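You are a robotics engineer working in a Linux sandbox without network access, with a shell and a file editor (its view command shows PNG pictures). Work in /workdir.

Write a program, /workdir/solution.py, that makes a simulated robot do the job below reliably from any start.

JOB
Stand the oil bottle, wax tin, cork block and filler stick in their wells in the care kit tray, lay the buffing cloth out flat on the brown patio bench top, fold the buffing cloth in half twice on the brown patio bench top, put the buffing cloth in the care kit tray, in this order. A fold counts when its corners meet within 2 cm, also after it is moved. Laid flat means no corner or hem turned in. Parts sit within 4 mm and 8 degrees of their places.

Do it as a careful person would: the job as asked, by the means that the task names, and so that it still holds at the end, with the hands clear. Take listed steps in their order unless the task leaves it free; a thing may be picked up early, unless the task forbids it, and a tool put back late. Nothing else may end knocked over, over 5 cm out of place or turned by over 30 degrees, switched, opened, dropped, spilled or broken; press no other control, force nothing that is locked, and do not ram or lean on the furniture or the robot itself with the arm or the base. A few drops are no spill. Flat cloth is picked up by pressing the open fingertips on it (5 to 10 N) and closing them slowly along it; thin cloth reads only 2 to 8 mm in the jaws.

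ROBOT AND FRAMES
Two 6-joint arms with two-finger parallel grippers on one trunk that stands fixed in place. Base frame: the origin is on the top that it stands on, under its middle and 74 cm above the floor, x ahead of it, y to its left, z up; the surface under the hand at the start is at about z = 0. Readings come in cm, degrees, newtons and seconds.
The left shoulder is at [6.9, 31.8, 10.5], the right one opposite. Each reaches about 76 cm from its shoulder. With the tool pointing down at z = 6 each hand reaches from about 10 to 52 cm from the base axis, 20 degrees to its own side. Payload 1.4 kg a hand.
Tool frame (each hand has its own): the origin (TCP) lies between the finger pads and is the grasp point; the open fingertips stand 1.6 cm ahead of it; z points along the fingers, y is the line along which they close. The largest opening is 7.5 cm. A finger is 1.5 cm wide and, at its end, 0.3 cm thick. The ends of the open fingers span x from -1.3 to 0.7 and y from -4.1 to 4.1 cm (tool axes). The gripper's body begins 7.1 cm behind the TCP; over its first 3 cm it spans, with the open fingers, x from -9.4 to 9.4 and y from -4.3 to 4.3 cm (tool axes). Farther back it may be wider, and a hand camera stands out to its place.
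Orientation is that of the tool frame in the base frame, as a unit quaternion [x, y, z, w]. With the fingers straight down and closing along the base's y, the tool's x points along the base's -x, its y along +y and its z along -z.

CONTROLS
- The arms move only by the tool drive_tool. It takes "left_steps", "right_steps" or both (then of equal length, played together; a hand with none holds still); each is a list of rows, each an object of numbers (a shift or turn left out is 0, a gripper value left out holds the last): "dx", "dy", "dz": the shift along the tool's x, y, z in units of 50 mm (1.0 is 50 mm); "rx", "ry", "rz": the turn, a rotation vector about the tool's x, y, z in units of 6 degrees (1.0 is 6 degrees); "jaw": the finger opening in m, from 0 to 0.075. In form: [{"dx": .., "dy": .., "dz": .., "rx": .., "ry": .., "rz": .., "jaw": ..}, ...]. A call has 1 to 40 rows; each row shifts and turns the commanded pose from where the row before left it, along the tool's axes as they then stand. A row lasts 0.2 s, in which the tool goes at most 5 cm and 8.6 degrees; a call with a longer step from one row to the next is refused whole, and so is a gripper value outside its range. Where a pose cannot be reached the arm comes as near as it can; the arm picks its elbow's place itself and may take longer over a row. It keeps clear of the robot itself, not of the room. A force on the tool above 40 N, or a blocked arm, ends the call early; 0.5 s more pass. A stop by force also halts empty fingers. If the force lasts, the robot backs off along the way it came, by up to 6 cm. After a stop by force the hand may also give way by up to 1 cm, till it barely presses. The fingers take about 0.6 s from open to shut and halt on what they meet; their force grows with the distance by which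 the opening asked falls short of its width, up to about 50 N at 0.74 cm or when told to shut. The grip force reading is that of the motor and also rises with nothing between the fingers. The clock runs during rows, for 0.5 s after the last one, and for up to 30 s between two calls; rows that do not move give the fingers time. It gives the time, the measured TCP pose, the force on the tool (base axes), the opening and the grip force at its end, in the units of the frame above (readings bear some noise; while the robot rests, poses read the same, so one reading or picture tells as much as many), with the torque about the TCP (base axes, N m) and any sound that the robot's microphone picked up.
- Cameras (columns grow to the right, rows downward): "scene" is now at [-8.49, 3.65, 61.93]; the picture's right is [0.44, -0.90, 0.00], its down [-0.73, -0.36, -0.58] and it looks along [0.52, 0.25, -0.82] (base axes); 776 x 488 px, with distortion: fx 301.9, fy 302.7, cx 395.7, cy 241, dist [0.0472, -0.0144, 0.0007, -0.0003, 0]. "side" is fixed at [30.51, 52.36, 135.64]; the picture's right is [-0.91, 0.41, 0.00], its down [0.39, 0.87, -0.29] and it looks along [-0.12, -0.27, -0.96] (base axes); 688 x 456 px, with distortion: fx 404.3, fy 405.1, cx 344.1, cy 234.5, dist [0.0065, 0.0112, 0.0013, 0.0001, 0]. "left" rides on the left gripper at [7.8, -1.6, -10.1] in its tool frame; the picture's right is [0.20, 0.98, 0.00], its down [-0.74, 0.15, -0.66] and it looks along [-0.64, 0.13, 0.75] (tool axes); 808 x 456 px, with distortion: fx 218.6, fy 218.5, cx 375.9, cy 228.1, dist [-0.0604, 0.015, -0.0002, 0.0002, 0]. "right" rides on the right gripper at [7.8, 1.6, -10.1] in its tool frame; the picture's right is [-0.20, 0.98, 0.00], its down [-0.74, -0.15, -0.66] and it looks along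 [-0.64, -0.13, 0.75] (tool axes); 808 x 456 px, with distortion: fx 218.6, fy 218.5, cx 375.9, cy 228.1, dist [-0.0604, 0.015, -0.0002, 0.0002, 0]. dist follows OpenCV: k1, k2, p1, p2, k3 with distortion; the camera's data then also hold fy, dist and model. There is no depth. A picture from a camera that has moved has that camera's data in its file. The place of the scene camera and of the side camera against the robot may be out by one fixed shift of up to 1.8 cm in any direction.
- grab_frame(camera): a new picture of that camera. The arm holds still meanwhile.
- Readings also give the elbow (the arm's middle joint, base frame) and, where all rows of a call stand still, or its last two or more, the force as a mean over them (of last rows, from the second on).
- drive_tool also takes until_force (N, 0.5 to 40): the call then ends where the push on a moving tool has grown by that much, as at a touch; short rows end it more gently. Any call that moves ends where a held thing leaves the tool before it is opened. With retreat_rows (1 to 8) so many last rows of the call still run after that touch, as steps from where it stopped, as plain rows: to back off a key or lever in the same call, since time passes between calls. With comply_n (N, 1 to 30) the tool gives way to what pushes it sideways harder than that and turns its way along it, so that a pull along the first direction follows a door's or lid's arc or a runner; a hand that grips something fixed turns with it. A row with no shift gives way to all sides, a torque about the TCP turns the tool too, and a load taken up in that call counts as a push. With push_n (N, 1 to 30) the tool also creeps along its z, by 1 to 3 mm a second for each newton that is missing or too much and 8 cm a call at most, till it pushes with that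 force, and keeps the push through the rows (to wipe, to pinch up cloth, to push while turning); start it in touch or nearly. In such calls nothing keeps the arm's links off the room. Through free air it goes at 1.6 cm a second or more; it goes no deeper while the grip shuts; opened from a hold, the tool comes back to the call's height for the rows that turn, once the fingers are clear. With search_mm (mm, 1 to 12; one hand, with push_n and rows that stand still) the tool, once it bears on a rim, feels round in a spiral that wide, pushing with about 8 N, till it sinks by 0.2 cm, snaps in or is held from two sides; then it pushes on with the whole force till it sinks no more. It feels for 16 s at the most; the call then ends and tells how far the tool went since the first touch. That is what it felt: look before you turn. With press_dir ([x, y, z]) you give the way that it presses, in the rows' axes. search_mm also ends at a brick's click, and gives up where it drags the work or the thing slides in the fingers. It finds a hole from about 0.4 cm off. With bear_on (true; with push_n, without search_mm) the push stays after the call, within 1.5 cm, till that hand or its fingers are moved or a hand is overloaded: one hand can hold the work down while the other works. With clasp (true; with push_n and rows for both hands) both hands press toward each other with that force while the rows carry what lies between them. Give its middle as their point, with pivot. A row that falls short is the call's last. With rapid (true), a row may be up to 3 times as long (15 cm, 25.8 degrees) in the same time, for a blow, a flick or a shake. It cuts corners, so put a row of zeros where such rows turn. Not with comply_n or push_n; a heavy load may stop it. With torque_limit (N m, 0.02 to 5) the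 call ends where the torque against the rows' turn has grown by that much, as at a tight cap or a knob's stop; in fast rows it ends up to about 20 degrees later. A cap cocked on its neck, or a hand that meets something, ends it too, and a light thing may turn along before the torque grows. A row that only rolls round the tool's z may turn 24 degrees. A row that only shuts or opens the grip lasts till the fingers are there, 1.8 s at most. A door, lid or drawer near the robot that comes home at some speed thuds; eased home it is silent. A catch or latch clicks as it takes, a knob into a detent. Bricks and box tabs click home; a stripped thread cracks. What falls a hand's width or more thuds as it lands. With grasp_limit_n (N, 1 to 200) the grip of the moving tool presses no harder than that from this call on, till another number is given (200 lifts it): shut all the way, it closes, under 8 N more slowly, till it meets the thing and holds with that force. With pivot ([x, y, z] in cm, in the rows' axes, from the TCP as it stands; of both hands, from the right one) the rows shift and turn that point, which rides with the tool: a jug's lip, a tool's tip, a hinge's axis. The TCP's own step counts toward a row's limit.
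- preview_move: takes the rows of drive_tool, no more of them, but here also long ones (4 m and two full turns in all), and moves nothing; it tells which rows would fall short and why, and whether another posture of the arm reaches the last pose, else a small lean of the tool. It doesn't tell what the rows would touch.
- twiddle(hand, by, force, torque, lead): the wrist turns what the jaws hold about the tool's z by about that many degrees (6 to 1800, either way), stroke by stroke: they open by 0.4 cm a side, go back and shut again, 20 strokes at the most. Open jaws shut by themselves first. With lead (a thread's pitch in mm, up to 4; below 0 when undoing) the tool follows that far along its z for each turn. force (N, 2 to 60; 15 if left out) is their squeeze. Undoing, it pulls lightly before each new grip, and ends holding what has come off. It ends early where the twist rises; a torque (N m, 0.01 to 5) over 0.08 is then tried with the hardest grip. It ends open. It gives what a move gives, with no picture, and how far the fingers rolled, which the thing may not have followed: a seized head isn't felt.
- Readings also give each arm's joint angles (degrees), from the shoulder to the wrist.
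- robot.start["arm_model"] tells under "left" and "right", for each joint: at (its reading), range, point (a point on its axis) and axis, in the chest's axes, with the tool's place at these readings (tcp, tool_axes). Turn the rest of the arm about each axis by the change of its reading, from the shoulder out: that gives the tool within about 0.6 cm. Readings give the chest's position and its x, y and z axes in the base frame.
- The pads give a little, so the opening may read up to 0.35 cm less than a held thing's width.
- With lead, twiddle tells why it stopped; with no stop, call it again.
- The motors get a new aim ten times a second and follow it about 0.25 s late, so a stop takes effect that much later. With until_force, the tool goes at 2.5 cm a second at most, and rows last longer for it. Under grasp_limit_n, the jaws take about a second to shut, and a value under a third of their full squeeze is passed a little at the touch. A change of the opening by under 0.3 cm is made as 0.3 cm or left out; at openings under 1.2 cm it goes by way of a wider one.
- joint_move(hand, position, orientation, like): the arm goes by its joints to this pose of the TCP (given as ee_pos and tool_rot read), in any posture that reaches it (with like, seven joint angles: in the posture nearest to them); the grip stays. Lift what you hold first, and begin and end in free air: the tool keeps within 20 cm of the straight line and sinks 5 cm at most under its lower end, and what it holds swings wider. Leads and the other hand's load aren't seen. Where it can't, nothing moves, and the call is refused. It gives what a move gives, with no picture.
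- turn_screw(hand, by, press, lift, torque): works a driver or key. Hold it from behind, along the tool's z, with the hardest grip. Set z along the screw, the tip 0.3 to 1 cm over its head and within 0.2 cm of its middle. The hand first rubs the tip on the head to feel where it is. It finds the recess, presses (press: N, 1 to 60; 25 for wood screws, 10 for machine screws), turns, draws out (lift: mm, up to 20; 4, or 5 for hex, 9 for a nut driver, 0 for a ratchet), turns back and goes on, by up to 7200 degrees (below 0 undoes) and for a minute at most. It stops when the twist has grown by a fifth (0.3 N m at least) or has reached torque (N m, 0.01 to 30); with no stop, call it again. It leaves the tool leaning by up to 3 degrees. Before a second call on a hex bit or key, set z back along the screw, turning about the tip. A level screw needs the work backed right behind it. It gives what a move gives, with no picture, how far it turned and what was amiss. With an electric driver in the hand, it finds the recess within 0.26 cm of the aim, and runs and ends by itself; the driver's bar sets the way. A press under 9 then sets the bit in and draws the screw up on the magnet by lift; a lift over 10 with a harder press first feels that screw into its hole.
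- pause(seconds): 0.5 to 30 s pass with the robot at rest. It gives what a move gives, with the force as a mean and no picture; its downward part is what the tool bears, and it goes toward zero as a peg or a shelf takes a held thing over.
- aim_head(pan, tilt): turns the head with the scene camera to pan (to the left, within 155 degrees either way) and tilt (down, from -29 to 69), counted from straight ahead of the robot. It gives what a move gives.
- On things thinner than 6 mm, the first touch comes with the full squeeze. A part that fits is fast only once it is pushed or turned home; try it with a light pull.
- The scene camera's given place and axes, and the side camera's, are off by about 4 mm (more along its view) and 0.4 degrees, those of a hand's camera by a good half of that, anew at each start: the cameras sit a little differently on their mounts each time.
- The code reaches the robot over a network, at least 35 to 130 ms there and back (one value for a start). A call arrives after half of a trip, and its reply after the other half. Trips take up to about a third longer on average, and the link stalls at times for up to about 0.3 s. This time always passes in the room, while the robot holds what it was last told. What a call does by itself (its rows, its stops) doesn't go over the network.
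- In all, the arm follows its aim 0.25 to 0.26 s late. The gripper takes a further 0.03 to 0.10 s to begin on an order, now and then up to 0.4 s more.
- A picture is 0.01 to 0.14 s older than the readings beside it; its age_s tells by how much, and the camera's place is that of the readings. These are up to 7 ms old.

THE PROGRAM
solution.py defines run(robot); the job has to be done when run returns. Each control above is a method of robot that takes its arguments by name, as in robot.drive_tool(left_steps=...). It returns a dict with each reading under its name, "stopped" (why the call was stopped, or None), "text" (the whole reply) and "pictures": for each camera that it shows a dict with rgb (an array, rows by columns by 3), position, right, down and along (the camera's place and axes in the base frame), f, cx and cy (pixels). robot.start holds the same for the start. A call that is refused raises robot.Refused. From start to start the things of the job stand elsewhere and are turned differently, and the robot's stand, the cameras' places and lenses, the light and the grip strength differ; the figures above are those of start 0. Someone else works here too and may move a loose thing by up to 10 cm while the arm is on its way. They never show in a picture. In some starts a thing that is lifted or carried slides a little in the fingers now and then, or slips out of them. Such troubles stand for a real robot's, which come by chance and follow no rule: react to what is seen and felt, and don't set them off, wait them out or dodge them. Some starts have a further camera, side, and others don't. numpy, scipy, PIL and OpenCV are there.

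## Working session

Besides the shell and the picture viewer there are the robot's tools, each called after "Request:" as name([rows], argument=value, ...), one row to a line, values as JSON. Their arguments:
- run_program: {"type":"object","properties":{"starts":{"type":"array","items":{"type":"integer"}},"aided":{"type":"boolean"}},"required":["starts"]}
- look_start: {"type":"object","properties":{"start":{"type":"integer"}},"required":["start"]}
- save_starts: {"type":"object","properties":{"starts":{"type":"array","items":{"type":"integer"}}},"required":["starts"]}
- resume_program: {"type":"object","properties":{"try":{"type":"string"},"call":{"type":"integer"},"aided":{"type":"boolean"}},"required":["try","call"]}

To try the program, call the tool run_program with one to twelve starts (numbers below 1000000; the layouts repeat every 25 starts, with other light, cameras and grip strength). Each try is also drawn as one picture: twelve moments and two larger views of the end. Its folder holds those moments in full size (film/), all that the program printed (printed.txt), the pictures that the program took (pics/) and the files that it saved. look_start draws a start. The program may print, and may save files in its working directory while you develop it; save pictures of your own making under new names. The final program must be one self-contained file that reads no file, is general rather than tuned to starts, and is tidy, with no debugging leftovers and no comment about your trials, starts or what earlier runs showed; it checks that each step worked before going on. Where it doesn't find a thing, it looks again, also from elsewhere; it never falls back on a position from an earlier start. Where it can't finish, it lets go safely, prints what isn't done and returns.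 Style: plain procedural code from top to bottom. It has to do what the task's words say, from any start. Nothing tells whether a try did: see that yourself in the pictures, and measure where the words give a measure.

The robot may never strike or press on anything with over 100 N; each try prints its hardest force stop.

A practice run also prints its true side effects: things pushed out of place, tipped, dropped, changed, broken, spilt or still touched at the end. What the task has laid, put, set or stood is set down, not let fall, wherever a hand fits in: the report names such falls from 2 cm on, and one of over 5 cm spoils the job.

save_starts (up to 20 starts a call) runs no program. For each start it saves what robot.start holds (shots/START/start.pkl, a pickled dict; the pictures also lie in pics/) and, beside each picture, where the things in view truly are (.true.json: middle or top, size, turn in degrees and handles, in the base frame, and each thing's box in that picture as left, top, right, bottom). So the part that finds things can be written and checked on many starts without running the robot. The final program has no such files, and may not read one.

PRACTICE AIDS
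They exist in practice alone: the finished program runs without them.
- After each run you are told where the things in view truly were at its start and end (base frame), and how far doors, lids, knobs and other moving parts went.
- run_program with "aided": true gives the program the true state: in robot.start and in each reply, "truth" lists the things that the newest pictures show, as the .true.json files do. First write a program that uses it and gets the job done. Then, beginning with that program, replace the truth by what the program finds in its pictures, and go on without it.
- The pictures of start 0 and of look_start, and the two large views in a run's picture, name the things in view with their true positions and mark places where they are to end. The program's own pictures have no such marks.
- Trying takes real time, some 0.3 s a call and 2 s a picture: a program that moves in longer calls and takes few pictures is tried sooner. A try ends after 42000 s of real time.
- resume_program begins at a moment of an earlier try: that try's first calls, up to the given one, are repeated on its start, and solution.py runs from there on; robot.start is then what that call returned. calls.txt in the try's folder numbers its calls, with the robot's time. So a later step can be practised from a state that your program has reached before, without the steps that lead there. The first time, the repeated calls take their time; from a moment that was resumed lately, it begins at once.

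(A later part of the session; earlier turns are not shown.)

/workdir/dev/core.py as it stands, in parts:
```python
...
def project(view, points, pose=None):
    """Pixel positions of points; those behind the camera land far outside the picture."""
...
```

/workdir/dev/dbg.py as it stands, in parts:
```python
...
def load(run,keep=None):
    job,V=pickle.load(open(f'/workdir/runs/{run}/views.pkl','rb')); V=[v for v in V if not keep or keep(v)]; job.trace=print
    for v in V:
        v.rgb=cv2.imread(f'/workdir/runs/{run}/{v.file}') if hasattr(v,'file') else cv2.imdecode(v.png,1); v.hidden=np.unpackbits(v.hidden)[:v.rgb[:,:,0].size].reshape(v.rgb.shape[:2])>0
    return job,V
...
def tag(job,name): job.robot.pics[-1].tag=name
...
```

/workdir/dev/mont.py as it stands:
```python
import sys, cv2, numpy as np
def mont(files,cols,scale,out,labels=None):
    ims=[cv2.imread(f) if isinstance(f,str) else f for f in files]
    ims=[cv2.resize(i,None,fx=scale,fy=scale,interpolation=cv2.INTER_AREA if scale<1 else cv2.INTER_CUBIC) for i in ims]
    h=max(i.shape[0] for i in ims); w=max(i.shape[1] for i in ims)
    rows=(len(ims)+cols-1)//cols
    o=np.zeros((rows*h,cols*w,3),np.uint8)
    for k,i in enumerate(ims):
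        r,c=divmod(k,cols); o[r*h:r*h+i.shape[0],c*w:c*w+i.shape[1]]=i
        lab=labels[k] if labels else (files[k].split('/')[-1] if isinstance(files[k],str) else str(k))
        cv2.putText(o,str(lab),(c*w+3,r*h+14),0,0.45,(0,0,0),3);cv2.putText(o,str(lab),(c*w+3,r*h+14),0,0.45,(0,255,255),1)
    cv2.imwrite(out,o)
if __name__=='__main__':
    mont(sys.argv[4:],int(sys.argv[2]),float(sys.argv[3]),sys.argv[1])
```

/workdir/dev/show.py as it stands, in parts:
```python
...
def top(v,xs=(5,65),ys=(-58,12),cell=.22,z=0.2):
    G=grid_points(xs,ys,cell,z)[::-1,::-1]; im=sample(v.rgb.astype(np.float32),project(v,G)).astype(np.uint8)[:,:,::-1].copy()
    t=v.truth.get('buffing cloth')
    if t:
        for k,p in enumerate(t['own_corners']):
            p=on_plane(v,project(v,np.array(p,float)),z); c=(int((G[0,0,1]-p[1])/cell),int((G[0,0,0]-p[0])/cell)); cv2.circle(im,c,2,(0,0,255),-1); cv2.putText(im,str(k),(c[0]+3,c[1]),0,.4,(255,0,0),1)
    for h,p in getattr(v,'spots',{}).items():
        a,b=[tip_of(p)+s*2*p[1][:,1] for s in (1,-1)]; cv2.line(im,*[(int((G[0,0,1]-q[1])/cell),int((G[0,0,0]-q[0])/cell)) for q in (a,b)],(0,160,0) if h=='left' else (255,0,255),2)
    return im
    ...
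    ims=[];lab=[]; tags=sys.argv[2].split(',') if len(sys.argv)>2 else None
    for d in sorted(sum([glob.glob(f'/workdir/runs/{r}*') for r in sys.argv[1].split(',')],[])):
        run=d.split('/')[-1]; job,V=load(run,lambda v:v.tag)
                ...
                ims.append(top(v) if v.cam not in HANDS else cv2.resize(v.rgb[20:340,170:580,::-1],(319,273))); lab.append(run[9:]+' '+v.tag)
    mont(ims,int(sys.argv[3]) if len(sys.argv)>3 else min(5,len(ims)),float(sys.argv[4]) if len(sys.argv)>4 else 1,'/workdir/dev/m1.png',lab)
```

```bash
cd /workdir && cat runs/158_start130/log.txt; cd dev; cat > hc.py <<'E'
"""hc.py runs tags cols scale [cam]: crops of the hand camera's pictures"""
from show import *
ims=[];lab=[]; tags=sys.argv[2].split(','); cam=sys.argv[5] if len(sys.argv)>5 else 'right'
for d in sorted(sum([glob.glob(f'/workdir/runs/{r}*') for r in sys.argv[1].split(',')],[])):
    run=d.split('/')[-1]; job,V=load(run,lambda v:v.cam==cam and v.tag and any(v.tag.startswith(t) for t in tags))
    for v in V:
        im=cv2.resize(v.rgb[60:300,220:560,::-1],None,fx=2,fy=2,interpolation=cv2.INTER_CUBIC)
        for k,p in enumerate(v.truth['buffing cloth']['own_corners']):
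            c=tuple(int(x) for x in (project(v,np.array(p,float))-(220,60))*2); cv2.circle(im,c,2,(0,0,255),-1); cv2.putText(im,str(k),(c[0]+8,c[1]+14),0,.45,(255,0,0),1)
        ims.append(im); lab.append(run+' '+v.tag)
mont(ims,int(sys.argv[3]),float(sys.argv[4]),'/workdir/dev/m1.png',lab)
E
python3 hc.py 158 shut,in,near,placed,opened,off,side 3 0.85
```

```text
VARIANT run='125_start130',call=7,zR=0.3,thick=0,F=20,op=7.2,depth=8.8
@0 fold call 1 t 678 open 0.52 cover 0.54 sides [36.2 18.1 36.4 17.9] gaps [0.2 0.3 0.7 0.5] pairs [ 0.4  0.7 34.7 35.  35.3 35.6] w [0.0, 0.0]
   C [[23.8, -35.0, 0.3], [55.7, -20.5, 0.3], [56.4, -20.6, 0.2], [24.1, -34.9, 0.1]]
aim left [-0.48 -0.02  0.  ] [-0.51  0.4   0.16 -0.4 ] 35 0.1
aim right [1.41 0.04 0.  ] [ 0.39  0.03  0.04 -0.18] 57 0.2
hover    A [ 23.8 -35.    0.3] B-A [ 0.3  0.1 -0.2] C [ 56.4 -20.6   0.2] D-C [-0.7  0.1  0.1] MAX 35.6 w [7.18, 7.18] tipR [ 51.6 -21.1   4.5] 
  press {'left': 20, 'right': 20} (array([-0.2,  0.2, -0.2]), [3.8, -2.7, 22.2]) (array([-0.2, -0.2, -0.3]), [0.5, -0.3, 21.8])
  z pressed [-0.16 -0.18] [-0.12  0.06]
pressed  A [ 23.8 -35.    0.3] B-A [ 0.3  0.1 -0.2] C [ 56.3 -20.6   0.2] D-C [-0.6  0.1  0.2] MAX 35.5 w [7.18, 7.15] tipR [ 51.1 -21.5  -0. ] 
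  z gathered [0.02 0.06] [0.01 0.02]
gathered A [ 24.2 -33.6   0.3] B-A [ 0.3  0.1 -0.2] C [ 53.3 -21.7   0.4] D-C [-1.4 -0.3 -0.1] MAX 31.4 w [1.32, 1.41] tipR [ 49.2 -22.5   0. ] 
STOPPED drive_tool stopped in row 3 (right hand): the held thing left the tool; the commanded pose is now the measured one
shut     A [ 24.2 -33.6   0.3] B-A [ 0.3  0.1 -0.2] C [ 52.4 -21.9   0.4] D-C [-1.4 -0.2 -0.1] MAX 30.5 w [0.3, 0.32] tipR [ 48.7 -22.5   0.3] 
lifted   A [ 24.2 -33.6   0.3] B-A [ 0.3  0.1 -0.2] C [ 50.1 -23.    0.5] D-C [-1.  -0.1  1.1] MAX 28.0 w [0.29, 0.32] tipR [ 47.9 -22.9   4.3] 
hang     A [ 63.1 -25.1   5.9] B-A [-0.4  2.8 -1.6] C [ 66.4 -21.9  29.3] D-C [-0.6  0.3  3. ] MAX 28.2 w [0.29, 0.32] tipR [ 63.9 -20.4  31.9] 
low      A [ 63.4 -33.  -15. ] B-A [-0.5  2.6 -1.8] C [ 66.4 -28.7   7.6] D-C [-0.1  0.3  2.8] MAX 27.5 w [0.29, 0.32] tipR [ 63.8 -27.4  11. ] 
in       A [ 45.2 -34.7   0.1] B-A [1.9 2.3 0. ] C [ 26.3 -29.3   5.3] D-C [-0.3  0.4  2. ] MAX 22.6 w [0.29, 0.3] tipR [ 24.5 -27.4   9.1] 
over     A [ 46.1 -34.4   0.1] B-A [1.4 2.8 0. ] C [ 39.5 -33.5   2. ] D-C [-0.7  0.1  1.5] MAX 9.5 w [0.29, 0.3] tipR [ 38.2 -31.9   6.5] 
near     A [ 46.2 -34.3   0.1] B-A [1.3 2.7 0. ] C [ 39.3 -33.    0.4] D-C [-1.   0.2  0.1] MAX 9.3 w [0.29, 0.3] tipR [ 38.4 -31.4   2.2] 
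call 34
placed   A [ 46.2 -34.1   0.1] B-A [1.4 2.6 0. ] C [ 39.5 -32.8   0.4] D-C [-1.2  0.1  0. ] MAX 9.4 w [0.29, 0.3] tipR [ 38.5 -31.3   0.9] 
opened   A [ 45.6 -33.9   0.1] B-A [1.4 2.6 0. ] C [ 38.9 -32.7   0.3] D-C [-0.6  0.2  0.7] MAX 8.8 w [4.04, 4.04] tipR [ 39.7 -31.    0.9] 
opened   A [ 45.2 -33.8   0.1] B-A [1.4 2.6 0. ] C [ 38.6 -32.5   0.3] D-C [-0.4  0.1  0.8] MAX 8.5 w [7.47, 7.48] tipR [ 41.3 -30.9   0.8] 
off      A [ 45.2 -33.7   0.1] B-A [1.5 2.5 0. ] C [ 38.7 -32.5   0.5] D-C [-0.4  0.2  0.8] MAX 8.6 w [7.47, 7.47] tipR [ 41.2 -34.7   9.7] 
@1 fold call 48 t 740 open 0.26 cover 0.27 sides [18.8 18.4 17.8 17.9] gaps [0.4 0.5 0.5 1.4] pairs [0.9 2.9 6.6 7.1 8.1 8.6] w [7.47, 7.47]
   C [[45.2, -33.7, 0.1], [38.3, -32.3, 1.3], [38.7, -32.5, 0.5], [46.7, -31.2, 0.1]]
end      A [ 45.2 -33.7   0.1] B-A [1.5 2.5 0. ] C [ 38.7 -32.5   0.5] D-C [-0.4  0.2  0.8] MAX 8.6 w [7.47, 7.47] tipR [ 16.6 -58.7  22.8] 
```

View /workdir/dev/m1.png

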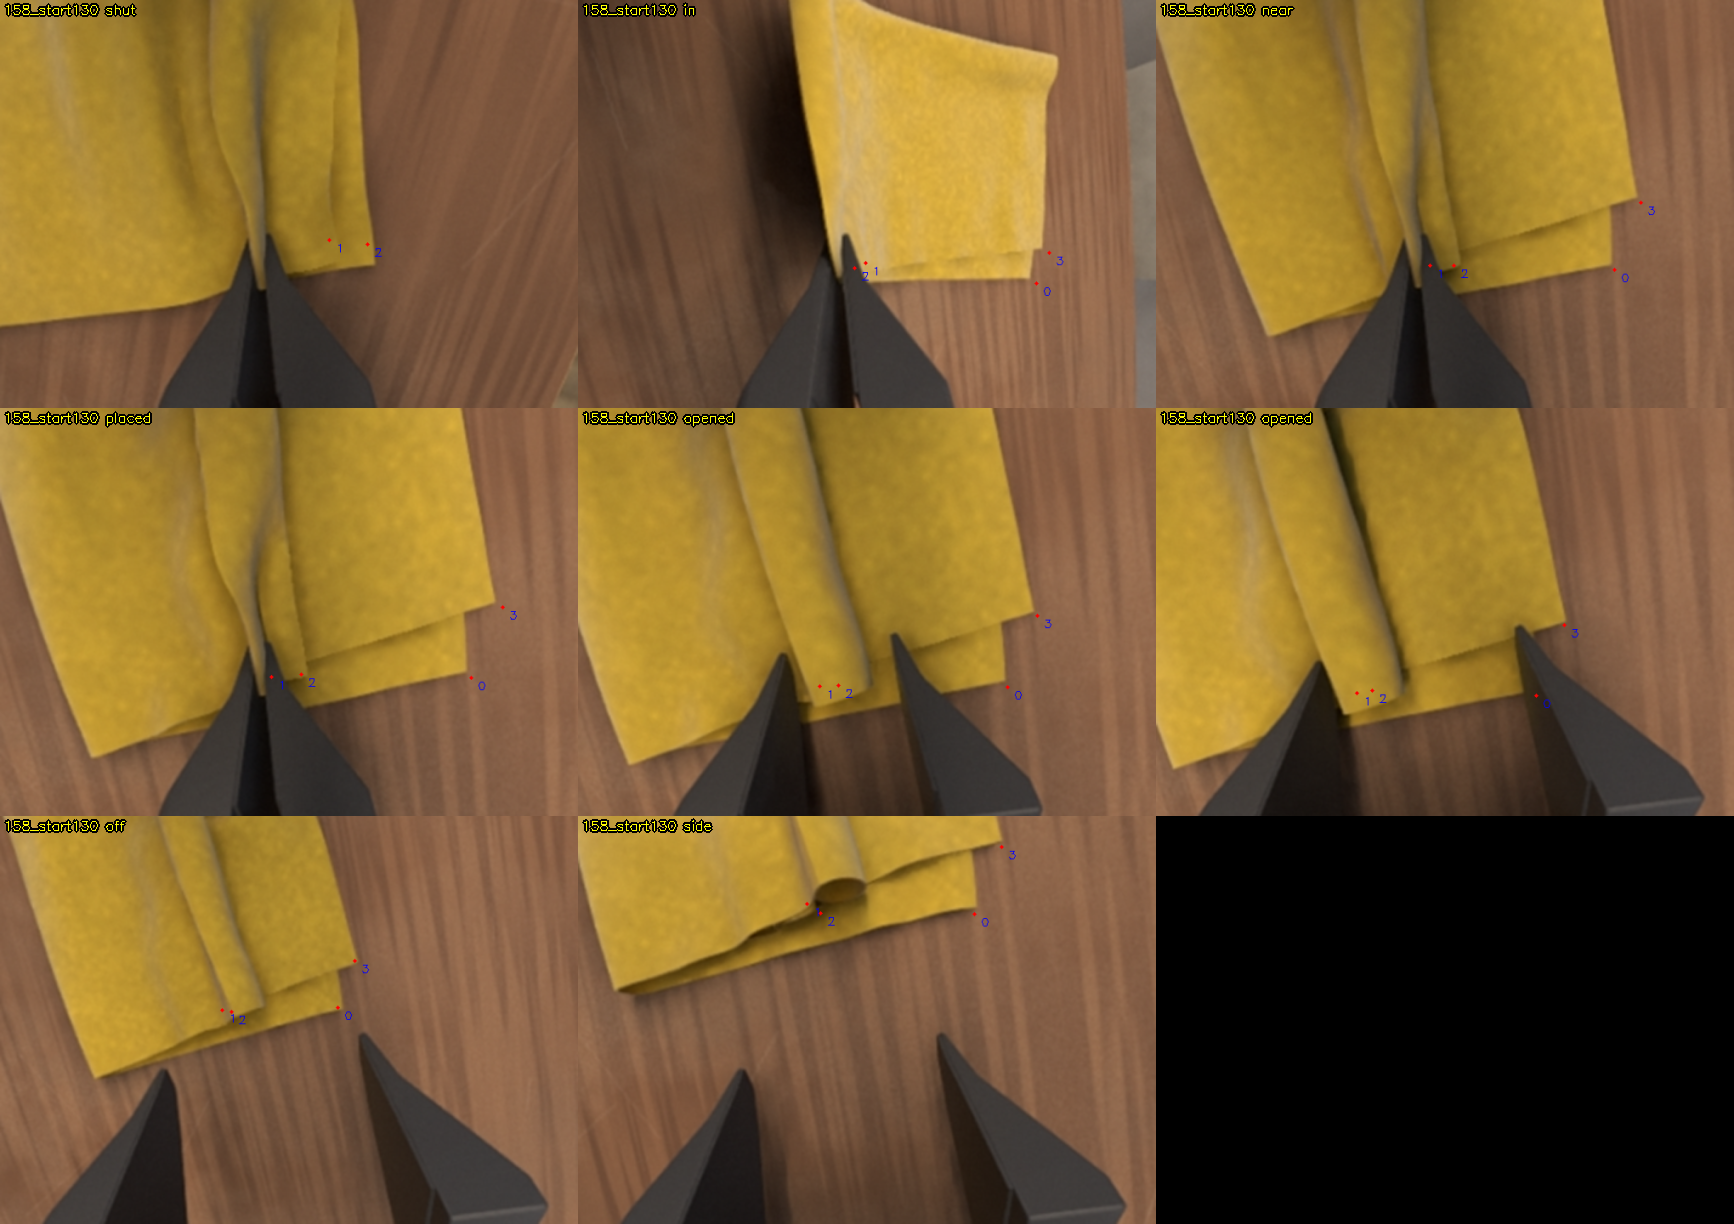

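```bash
cd /workdir; cat dev/t111.py; cd dev; python3 t111.py 153
```

```text
import sys,glob,re,numpy as np
np.set_printoptions(precision=1,suppress=True,linewidth=200)
for f in sorted(glob.glob(f'/workdir/runs/{sys.argv[1]}*/log.txt')):
    L=open(f).read().splitlines(); o=None; name=f.split('/')[-2]
    for i,l in enumerate(L):
        if l.startswith('@'):
            w=l.split(); C=np.array(eval(L[i+1][4:])) if i+1<len(L) and L[i+1].startswith('   C') else None
            if C is None: continue
            op=float(w[7])
            if w[1]=='centred' and op<.6:
                X=np.array([np.cos(np.radians(25)),np.sin(np.radians(25)),0]); o=np.argsort(C@X); o=[*sorted(o[:2],key=lambda k:-C[k,2]),*sorted(o[2:],key=lambda k:C[k,2])]
                X=C[o[2]]-C[o[1]]; X[2]=0; X/=np.linalg.norm(X); R=np.c_[X,[-X[1],X[0],0],[0,0,1]]; print('==',name,w[3],o)
            if w[1]=='flat': o=None
            if o is None: continue
            D=C[o]
            if w[1] in('centred','shut','tent'): print('  ',w[1].ljust(8),'top-bot near',(D[0]-D[1])@R,'far',(D[3]-D[2])@R,l[l.index(' w '):])
            elif w[1] in('hang','fold','squared'): print('  ',w[1].ljust(8),'A',D[0],'B C D',*(D[1:]-D[0]),'MAX',np.linalg.norm(D[:,None]-D,axis=-1).max().round(1))
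        elif o is not None and (l.startswith('  tent') or l.startswith('TROUBLE') or l.startswith('STOPPED')): print('     ',l[:70])
        elif l.startswith('  centre') and o is None and i>2 and any('fold' in x for x in L[i-6:i]): print('     ',l)
        centre left 20.6 18.0 -0.3
        centre right 17.5 18.9 -0.0
== 153_start161 530 [np.int64(3), np.int64(0), np.int64(1), np.int64(2)]
   centred  top-bot near [0.6 0.1 0.7] far [0.1 0.1 0.1]  w [7.4, 7.4]
      STOPPED drive_tool stopped in row 3 (right hand): the held thing left 
      STOPPED drive_tool stopped in row 4 (right hand): the held thing left 
      STOPPED drive_tool stopped in row 3 (right hand): the held thing left 
   shut     top-bot near [ 1.5 -0.2  0.5] far [0.3 0.1 0.1]  w [0.3, 0.41]
        tent [[14.4, 13.0], [12.3, 11.8]]
   tent     top-bot near [ 1.6 -0.4  0.5] far [0.3 0.1 0.1]  w [0.3, 0.41]
   hang     A [ 63.1 -31.2   7.2] B C D [ 0.3  0.4 -1.6] [ 2.6  0.2 -0.8] [ 2.6 -0.7  0.2] MAX 3.1
   fold     A [ 40.  -30.1   0.1] B C D [1.7 0.6 0. ] [ 1.5 -0.3  0. ] [ 1.  -0.9  0.2] MAX 1.8
   squared  A [ 40.  -30.1   0.1] B C D [1.7 0.6 0. ] [ 1.5 -0.3  0. ] [ 1.  -0.9  0.2] MAX 1.8
   squared  A [ 39.9 -30.1   0.1] B C D [1.8 2.  0. ] [1.7 0.7 0.1] [1. 0. 0.] MAX 2.7
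        centre left 19.3 18.7 -0.1
        centre right 17.4 19.1 -0.1
== 153_start163 287 [np.int64(2), np.int64(3), np.int64(0), np.int64(1)]
   centred  top-bot near [-0.3  0.1  0.2] far [-0.7  0.4  1.4]  w [7.39, 7.44]
      STOPPED drive_tool stopped in row 10 (left hand): the held thing left 
      STOPPED drive_tool stopped in row 1 (right hand): the held thing left 
      STOPPED drive_tool stopped in row 13 (right hand): the held thing left
   shut     top-bot near [-0.4 -0.1  0.2] far [-1.7  0.1  1.3]  w [0.34, 0.6]
        tent [[12.9, 12.7], [12.3, 12.5]]
   tent     top-bot near [-0.3  0.   0.2] far [-1.8 -0.2  1.3]  w [0.34, 0.41]
   hang     A [ 61.8 -30.7   5.5] B C D [1.5 0.3 0. ] [ 3.5  1.3 -1. ] [4.5 0.4 2. ] MAX 4.9
   fold     A [ 40.7 -30.2   0.1] B C D [0.  0.4 0.5] [1.5 1.7 0.2] [-1.1  0.7  1.9] MAX 3.3
   squared  A [ 40.6 -30.2   0.1] B C D [-0.1  0.3  0.5] [1.2 1.5 0.1] [-1.3  0.7  1.9] MAX 3.2
   squared  A [ 40.4 -29.9   0.1] B C D [0.  0.1 0.3] [1.4 1.2 0.2] [-1.1  0.4  1.9] MAX 3.1
      STOPPED drive_tool stopped in row 7 (left hand): the held thing left t
      STOPPED drive_tool stopped in row 7 (left hand): the held thing left t
      TROUBLE the fingers don't get hold of the folded cloth
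      STOPPED drive_tool stopped in row 2 (left hand): the force on the tool
      TROUBLE the fingers don't get hold of the folded cloth
        centre left 20.2 18.4 -0.1
        centre right 16.9 19.3 -0.1
== 153_start164 416 [np.int64(2), np.int64(1), np.int64(0), np.int64(3)]
   centred  top-bot near [-0.5  0.3  0.3] far [-0.8  0.9  0.5]  w [7.41, 7.41]
      STOPPED drive_tool stopped in row 8 (right hand): the held thing left 
      STOPPED drive_tool stopped in row 4 (left hand): the held thing left t
      TROUBLE stopped in row 4 (left hand): the held thing left the tool; th
        centre left 20.4 18.3 -0.3
        centre right 17.1 19.1 -0.2
== 153_start164 599 [np.int64(0), np.int64(1), np.int64(2), np.int64(3)]
   centred  top-bot near [-0.3  0.   0.2] far [-0.1  1.   0.9]  w [7.41, 7.41]
      STOPPED drive_tool stopped in row 3 (left hand): the held thing left t
      STOPPED drive_tool stopped in row 7 (left hand): the held thing left t
      STOPPED drive_tool stopped in row 9 (right hand): the held thing left 
      STOPPED drive_tool stopped in row 4 (right hand): the held thing left 
   shut     top-bot near [-0.4 -0.1  0.2] far [-0.6  1.   1.4]  w [0.35, 0.37]
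        tent [[12.1, 15.2], [10.4, 13.0]]
   tent     top-bot near [-0.3 -0.1  0.3] far [-0.5  0.8  0.8]  w [0.35, 0.35]
      TROUBLE the cloth isn't held by its middle
        centre left 19.8 18.8 -0.1
        centre right 17.2 19.5 0.1
== 153_start166 341 [np.int64(2), np.int64(1), np.int64(0), np.int64(3)]
   centred  top-bot near [ 0.  -0.2  0.7] far [-0.5  0.4  1.1]  w [7.45, 7.45]
      STOPPED drive_tool stopped in row 9 (left hand): the held thing left t
   shut     top-bot near [ 1.3 -0.8  0.7] far [-0.2  0.5  1.3]  w [0.32, 0.41]
        tent [[13.5, 12.7], [12.9, 11.8]]
   tent     top-bot near [ 1.1 -0.9  0.7] far [-0.3  0.6  1.3]  w [0.32, 0.41]
   hang     A [ 64.1 -32.8   7.4] B C D [ 0.6  1.2 -1.3] [ 2.3  2.4 -2.2] [ 2.7  2.7 -1.2] MAX 4.0
   fold     A [ 39.  -31.2   0.1] B C D [1.7 1.5 0.7] [2.9 2.5 0.5] [2.1 2.8 1.7] MAX 3.9
   squared  A [ 39.1 -31.2   0.1] B C D [1.5 1.5 0.8] [2.1 2.2 0.5] [1.4 2.5 1.2] MAX 3.1
   squared  A [ 39.2 -31.3   0.1] B C D [1.5 1.8 0.9] [2.1 2.4 0.7] [1.4 2.6 1.3] MAX 3.3
      TROUBLE the fingers don't get hold of the folded cloth
      STOPPED drive_tool stopped in row 1 (left hand): the force on the tool
      TROUBLE the fingers don't get hold of the folded cloth
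      TROUBLE left hand out of reach, approached as far as the arm can: row 
      TROUBLE the tray isn't in sight
        centre left 20.0 20.2 -1.0
        centre right 17.1 19.0 -0.2
== 153_start167 414 [np.int64(0), np.int64(1), np.int64(2), np.int64(3)]
   centred  top-bot near [-0.3  0.   0.3] far [-0.5  0.6  1.1]  w [7.43, 7.43]
      STOPPED drive_tool stopped in row 10 (right hand): the held thing left
      STOPPED drive_tool stopped in row 5 (right hand): the held thing left 
   shut     top-bot near [-0.3 -0.1  0.2] far [-1.6  0.   1.1]  w [0.36, 0.62]
        tent [[12.1, 13.1], [13.2, 11.0]]
   tent     top-bot near [-0.1 -0.1  0.2] far [-1.7 -0.   1.2]  w [0.36, 0.36]
      TROUBLE the cloth isn't held by its middle
        centre left 21.0 18.6 -0.2
        centre right 16.5 19.4 0.1
== 153_start168 372 [np.int64(2), np.int64(1), np.int64(0), np.int64(3)]
   centred  top-bot near [-0.3 -0.2  0.2] far [0.1 0.3 0.2]  w [7.41, 7.45]
      STOPPED drive_tool stopped in row 3 (right hand): the held thing left 
      STOPPED drive_tool stopped in row 2 (right hand): the held thing left 
      STOPPED drive_tool stopped in row 5 (left hand): the held thing left t
   shut     top-bot near [-0.4 -0.   0.2] far [-0.4  0.2  0.2]  w [0.37, 0.54]
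        tent [[12.7, 11.4], [11.6, 11.0]]
   tent     top-bot near [-0.3 -0.1  0.3] far [-0.4  0.2  0.2]  w [0.37, 0.44]
   hang     A [ 66.3 -33.4   8.2] B C D [ 0.2 -0.1  0.1] [ 0.6  3.8 -2.8] [ 0.7  3.8 -1.5] MAX 4.9
   fold     A [ 39.  -31.7   0.1] B C D [0.1 0.3 0.2] [2.7 4.8 0.3] [2.1 4.9 0.5] MAX 5.5
      TROUBLE the fold has come out askew
        centre left 19.4 18.2 0.0
        centre right 17.2 18.8 -0.1
== 153_start169 394 [np.int64(0), np.int64(1), np.int64(2), np.int64(3)]
   centred  top-bot near [1.2 0.1 1. ] far [0.7 2.6 1.7]  w [7.41, 7.45]
      STOPPED drive_tool stopped in row 10 (left hand): the held thing left 
   shut     top-bot near [0.7 0.2 1. ] far [0.7 3.5 1.7]  w [0.35, 0.17]
      TROUBLE the fingers don't get hold of the cloth's middle
        centre left 18.7 18.7 -0.3
        centre right 16.6 19.0 -0.0
== 153_start169 544 [np.int64(1), np.int64(0), np.int64(3), np.int64(2)]
   centred  top-bot near [0.4 0.  0.1] far [0.1 0.2 0.1]  w [7.41, 7.38]
      STOPPED drive_tool stopped in row 10 (left hand): the held thing left 
      STOPPED drive_tool stopped in row 13 (right hand): the held thing left
   shut     top-bot near [0.4 0.  0.1] far [0.3 0.1 0.1]  w [0.35, 0.38]
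        tent [[12.3, 13.4], [10.0, 11.1]]
   tent     top-bot near [0.4 0.2 0.1] far [0.3 0.2 0.1]  w [0.35, 0.38]
   hang     A [ 63.5 -30.6   7.1] B C D [ 0.7 -0.5 -0.1] [1.8 0.5 0.3] [ 1.8 -0.3  1.1] MAX 2.1
   fold     A [ 38.7 -30.6   0.1] B C D [ 0.3 -0.3  0.2] [0.3 0.  0.6] [0.3 0.  0.7] MAX 0.8
   squared  A [ 38.7 -30.6   0.1] B C D [ 0.3 -0.4  0.2] [0.3 0.  0.6] [0.2 0.  0.8] MAX 0.8
   squared  A [ 38.7 -30.2   0.1] B C D [ 0.4 -0.2  0.2] [ 0.4 -0.2  0.7] [ 0.3 -0.2  0.9] MAX 1.0
      TROUBLE the tray isn't in sight
      TROUBLE the tray isn't in sight
        centre left 19.0 19.0 -0.4
        centre right 17.0 18.7 -0.1
== 153_start170 315 [np.int64(0), np.int64(1), np.int64(2), np.int64(3)]
   centred  top-bot near [0.3 0.1 0.3] far [-0.4  0.3  0.2]  w [7.46, 7.44]
      STOPPED drive_tool stopped in row 3 (left hand): the held thing left t
   shut     top-bot near [0.3 0.2 0.2] far [-0.7  0.2  0.2]  w [0.31, 0.16]
      TROUBLE the fingers don't get hold of the cloth's middle
        centre left 19.0 19.2 -0.5
        centre right 17.0 18.8 -0.3
== 153_start170 554 [np.int64(3), np.int64(0), np.int64(1), np.int64(2)]
   centred  top-bot near [ 0.6 -0.2  0.1] far [ 4.2 -7.5  0. ]  w [7.41, 7.41]
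      STOPPED drive_tool stopped in row 3 (left hand): the held thing left t
   shut     top-bot near [ 4.3 -2.3 -0.5] far [ 2.8 -8.   0. ]  w [0.31, 0.47]
        tent [[13.3, 8.0], [11.9, 12.8]]
   tent     top-bot near [ 4.3 -2.7 -0.5] far [ 3.  -7.9 -0.1]  w [0.31, 0.44]
      TROUBLE the cloth isn't held by its middle
        centre left 19.6 18.9 0.0
        centre right 17.1 19.3 -0.1
== 153_start171 463 [np.int64(3), np.int64(2), np.int64(1), np.int64(0)]
   centred  top-bot near [-0.  -0.1  0.2] far [-0.6 -0.1  0.3]  w [7.42, 7.42]
      STOPPED drive_tool stopped in row 5 (right hand): the held thing left 
      STOPPED drive_tool stopped in row 1 (right hand): the held thing left 
      STOPPED drive_tool stopped in row 9 (right hand): the held thing left 
      STOPPED drive_tool stopped in row 3 (right hand): the held thing left 
   shut     top-bot near [ 0.3 -0.1  0.3] far [-0.9 -0.2  0.1]  w [0.28, 0.42]
        tent [[13.8, 13.6], [10.9, 11.5]]
   tent     top-bot near [ 0.5 -0.3  0.3] far [-0.9 -0.2  0.2]  w [0.28, 0.38]
   hang     A [ 67.1 -31.1   7.7] B C D [-0.5  0.6 -1.8] [-0.2  1.6 -1.1] [-0.1  0.3  0.8] MAX 2.6
   fold     A [ 40.9 -30.4   0.1] B C D [1.6 1.4 0.2] [1.6 2.3 0.5] [0.  0.8 0.6] MAX 2.8
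   squared  A [ 40.8 -30.4   0.3] B C D [ 1.2  1.4 -0.2] [1.4 2.3 0.4] [0.1 0.7 0.7] MAX 2.7
   squared  A [ 40.9 -30.4   0.2] B C D [ 1.2  1.3 -0.1] [1.4 2.3 0.5] [0.1 0.7 0.7] MAX 2.7
        centre left 20.1 19.0 -0.1
        centre right 17.2 19.0 -0.2
== 153_start172 298 [np.int64(1), np.int64(0), np.int64(3), np.int64(2)]
   centred  top-bot near [0.8 0.1 0.2] far [  5.5 -10.2   0. ]  w [7.39, 7.39]
      STOPPED drive_tool stopped in row 3 (right hand): the held thing left 
      STOPPED drive_tool stopped in row 13 (right hand): the held thing left
   shut     top-bot near [ 1.1 -0.3  0.2] far [  2.8 -10.8   0. ]  w [0.29, 0.44]
        tent [[12.4, 12.5], [11.6, 11.5]]
   tent     top-bot near [ 1.2 -0.3  0.1] far [  4.  -10.2  -0.2]  w [0.29, 0.44]
   hang     A [ 64.3 -29.8   7.2] B C D [-0.4  0.3 -1.6] [ 0.3  2.3 -1.3] [ 1.3  1.  -0.3] MAX 2.7
   fold     A [ 39.8 -29.9   0.2] B C D [ 1.9  0.4 -0.1] [1.9 1.6 0.1] [1.8 1.  0.3] MAX 2.5
   squared  A [ 39.7 -30.    0.3] B C D [ 1.8  0.5 -0.2] [ 1.8  1.7 -0.1] [1.7 1.1 0.1] MAX 2.5
   squared  A [ 39.8 -30.1   0.4] B C D [ 1.7  0.8 -0.3] [ 1.8  1.7 -0.1] [ 1.7  1.2 -0.1] MAX 2.5
      STOPPED drive_tool stopped in row 7 (left hand): the held thing left t
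      STOPPED drive_tool stopped in row 7 (left hand): the held thing left t
      TROUBLE the fingers don't get hold of the folded cloth
      TROUBLE the fingers don't get hold of the folded cloth
      TROUBLE the fingers don't get hold of the folded cloth
      TROUBLE the fingers don't get hold of the folded cloth
```

```bash
cd /workdir/dev && cat t112.py fake.py; cat mont.py show.py | head -60
```

```text
from fake import *
import x_lib,x_g1,traceback
def rect(c,a,l,b): return [np.array(c)+sx*b/2*direction(a)+sy*l/2*direction(a+90) for sx,sy in ((1,1),(-1,1),(-1,-1),(1,-1))]
job=pickle.load(open('/workdir/runs/125_start130/job_7.pkl','rb')); job.trace=print; job.hook=lambda *a:None; job.aim={h:np.zeros(3) for h in HANDS}; print(job.tray[0],job.edge); f=Fake(job); f.Refused=KeyError; f.seen=['buffing cloth']
R_=rect((37,-21),-65,35.5,18); s=shape_of(R_); CC=[np.array([[*R_[0],0],[*R_[0],.2],[*R_[3],0],[*R_[3],.2]])]
def lg(*a):
    if f.rows: R=np.concatenate(f.rows); print(a[0],'gap',R[:,6].min().round(1),'clear',R[:,7:9].min(0).round(1),'tilt',R[:,9:].max(0).round(),R[-1,:6].round(1)); f.rows.clear()
    if a[0].startswith('low'): CC[0]=np.array([[51,-29,0.]]*4)
    if a[0]=='FAILED': print(a[1])
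dbg.log=lg; dbg.dump=lambda j:None
for m in (x_lib,x_g1): m.log=lg; m.look=lambda *a:None; m.see_cloth=lambda j:(park(j),s)[1]; m.resume=lambda *a:job; m.corners=lambda j:CC[0]; m.aim_by_cloth=lambda *a:0; m.variant=lambda:SimpleNamespace(**eval('dict(run=0,call=0,%s)'%(sys.argv[1] if sys.argv[1:] else '')))
dbg.Spy=lambda r:r
x_g1.run(f)
"""kinematic stand-in for the robot"""
from dbg import *
class Fake:
    def __init__(s,job):
        s.cmd={h:forward(h,job.q[h]) for h in HANDS}; s.q={h:job.q[h].copy() for h in HANDS}; s.w={h:4. for h in HANDS}; s.t=0; s.calls=0; s.rows=[]; s.pics=[SimpleNamespace(cam='scene')]; s.job=job; s.worst={}
        job.command=dict(s.cmd); job.robot=s; note(job,s.read())
    def read(s):
        r={'text':'','time':s.t,'stopped':None,'head pan, tilt':np.zeros(2)}
        for h,side in zip(HANDS,(-1,1)):
            q=s.q[h]; r[h+'_joint angles']=[side*q[0],q[1],0,q[2]+90,q[3]+90,90-side*q[4],-side*q[5]]; r[h+'_width']=s.w[h]; r[h+'_force']=[0,0,0]
            r[h+'_ee_pos']=forward(h,q)[0]; r[h+'_tool_rot']=Rotation.from_matrix(forward(h,q)[1]).as_quat()
        return r
    def pause(s,seconds): s.t+=seconds; return s.read()
    def drive_tool(s,left_steps=None,right_steps=None,**k):
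        n=len(left_steps or right_steps); s.calls+=1; s.t+=.5+.2*n; rows=[]
        for i in range(n):
            for h,st in zip(HANDS,(left_steps,right_steps)):
                if st:
                    w=st[i]; s.cmd[h]=compose(s.cmd[h],(5*np.array([w.get(k,0) for k in('dx','dy','dz')]),rot(6*np.array([w.get(k,0) for k in('rx','ry','rz')]))))
                    if 'jaw' in w: s.w[h]=max(.24,100*w['jaw'])
            for h in HANDS:
                c=inverse(h,s.cmd[h])
                if c is None: print('BEYOND',h,s.cmd[h][0])
                else: s.q[h]=c-np.clip(c-s.q[h],-FRICTION_LAG,FRICTION_LAG)
            q=s.q; P={h:true_pose(s.job,h,q[h]) for h in HANDS}
            rows.append(np.r_[tip_of(P['left']),tip_of(P['right']),arm_gap(s.job,q),[clearance(s.job,h,[P[h]],s.w[h])[0] for h in HANDS],[math.degrees(math.acos(min(1,-P[h][1][2,2]))) for h in HANDS]])
        s.rows.append(np.array(rows)); return s.read()
def shape_of(poly,cell=.2):
    ground=grid_points((-25,75),(-75,100),cell,.2); mask=np.zeros(ground.shape[:2],np.uint8)
    cv2.fillPoly(mask,[np.round((np.array(poly)-ground[0,0,:2])/cell).astype(np.int32)[:,::-1]],1)
    contour=cv2.findContours(mask,cv2.RETR_EXTERNAL,cv2.CHAIN_APPROX_NONE)[0][0]; points=ground[mask>0][:,:2]
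    return SimpleNamespace(outline=ground[contour[:,0,1],contour[:,0,0],:2],points=points,middle=points.mean(0),cover=len(points)*(cell/35)**2,cell=cell,origin=ground[0,0,:2],level=.2,depth=cv2.distanceTransform(mask,cv2.DIST_L2,5)*cell)
def fake_job(run='033_start3'):
    job=pickle.load(open(f'/workdir/runs/{run}/job_parts.pkl','rb')); job.failed_spots=[]; job.trace=print; job.hook=lambda *a:None; Fake(job); return job
core.stretch=lambda job:hands_apart(job)
core.aim_by_cloth=lambda *a:None; core.cloth_reach=lambda *a:[17.5,17.5]
import dbg; dbg.log=print
import sys, cv2, numpy as np
def mont(files,cols,scale,out,labels=None):
    ims=[cv2.imread(f) if isinstance(f,str) else f for f in files]
    ims=[cv2.resize(i,None,fx=scale,fy=scale,interpolation=cv2.INTER_AREA if scale<1 else cv2.INTER_CUBIC) for i in ims]
    h=max(i.shape[0] for i in ims); w=max(i.shape[1] for i in ims)
    rows=(len(ims)+cols-1)//cols
    o=np.zeros((rows*h,cols*w,3),np.uint8)
    for k,i in enumerate(ims):
        r,c=divmod(k,cols); o[r*h:r*h+i.shape[0],c*w:c*w+i.shape[1]]=i
        lab=labels[k] if labels else (files[k].split('/')[-1] if isinstance(files[k],str) else str(k))
        cv2.putText(o,str(lab),(c*w+3,r*h+14),0,0.45,(0,0,0),3);cv2.putText(o,str(lab),(c*w+3,r*h+14),0,0.45,(0,255,255),1)
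    cv2.imwrite(out,o)
if __name__=='__main__':
    mont(sys.argv[4:],int(sys.argv[2]),float(sys.argv[3]),sys.argv[1])
"""show.py run[,run] [tagfilter] : top views of the logged scene/side pictures"""
import sys; sys.path.insert(0,'/workdir/dev')
from dbg import *
from mont import mont
import glob
def top(v,xs=(5,65),ys=(-58,12),cell=.22,z=0.2):
    G=grid_points(xs,ys,cell,z)[::-1,::-1]; im=sample(v.rgb.astype(np.float32),project(v,G)).astype(np.uint8)[:,:,::-1].copy()
    t=v.truth.get('buffing cloth')
    if t:
        for k,p in enumerate(t['own_corners']):
            p=on_plane(v,project(v,np.array(p,float)),z); c=(int((G[0,0,1]-p[1])/cell),int((G[0,0,0]-p[0])/cell)); cv2.circle(im,c,2,(0,0,255),-1); cv2.putText(im,str(k),(c[0]+3,c[1]),0,.4,(255,0,0),1)
    for h,p in getattr(v,'spots',{}).items():
        a,b=[tip_of(p)+s*2*p[1][:,1] for s in (1,-1)]; cv2.line(im,*[(int((G[0,0,1]-q[1])/cell),int((G[0,0,0]-q[0])/cell)) for q in (a,b)],(0,160,0) if h=='left' else (255,0,255),2)
    return im
if __name__=='__main__':
    ims=[];lab=[]; tags=sys.argv[2].split(',') if len(sys.argv)>2 else None
    for d in sorted(sum([glob.glob(f'/workdir/runs/{r}*') for r in sys.argv[1].split(',')],[])):
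        run=d.split('/')[-1]; job,V=load(run,lambda v:v.tag)
        for v in V:
            if v.tag and (not tags or any(v.tag.startswith(t) for t in tags)):
                if v.cam=='side': v.pose=v.given[0]+job.scene_error[:3],v.given[1]
                ims.append(top(v) if v.cam not in HANDS else cv2.resize(v.rgb[20:340,170:580,::-1],(319,273))); lab.append(run[9:]+' '+v.tag)
    mont(ims,int(sys.argv[3]) if len(sys.argv)>3 else min(5,len(ims)),float(sys.argv[4]) if len(sys.argv)>4 else 1,'/workdir/dev/m1.png',lab)
```

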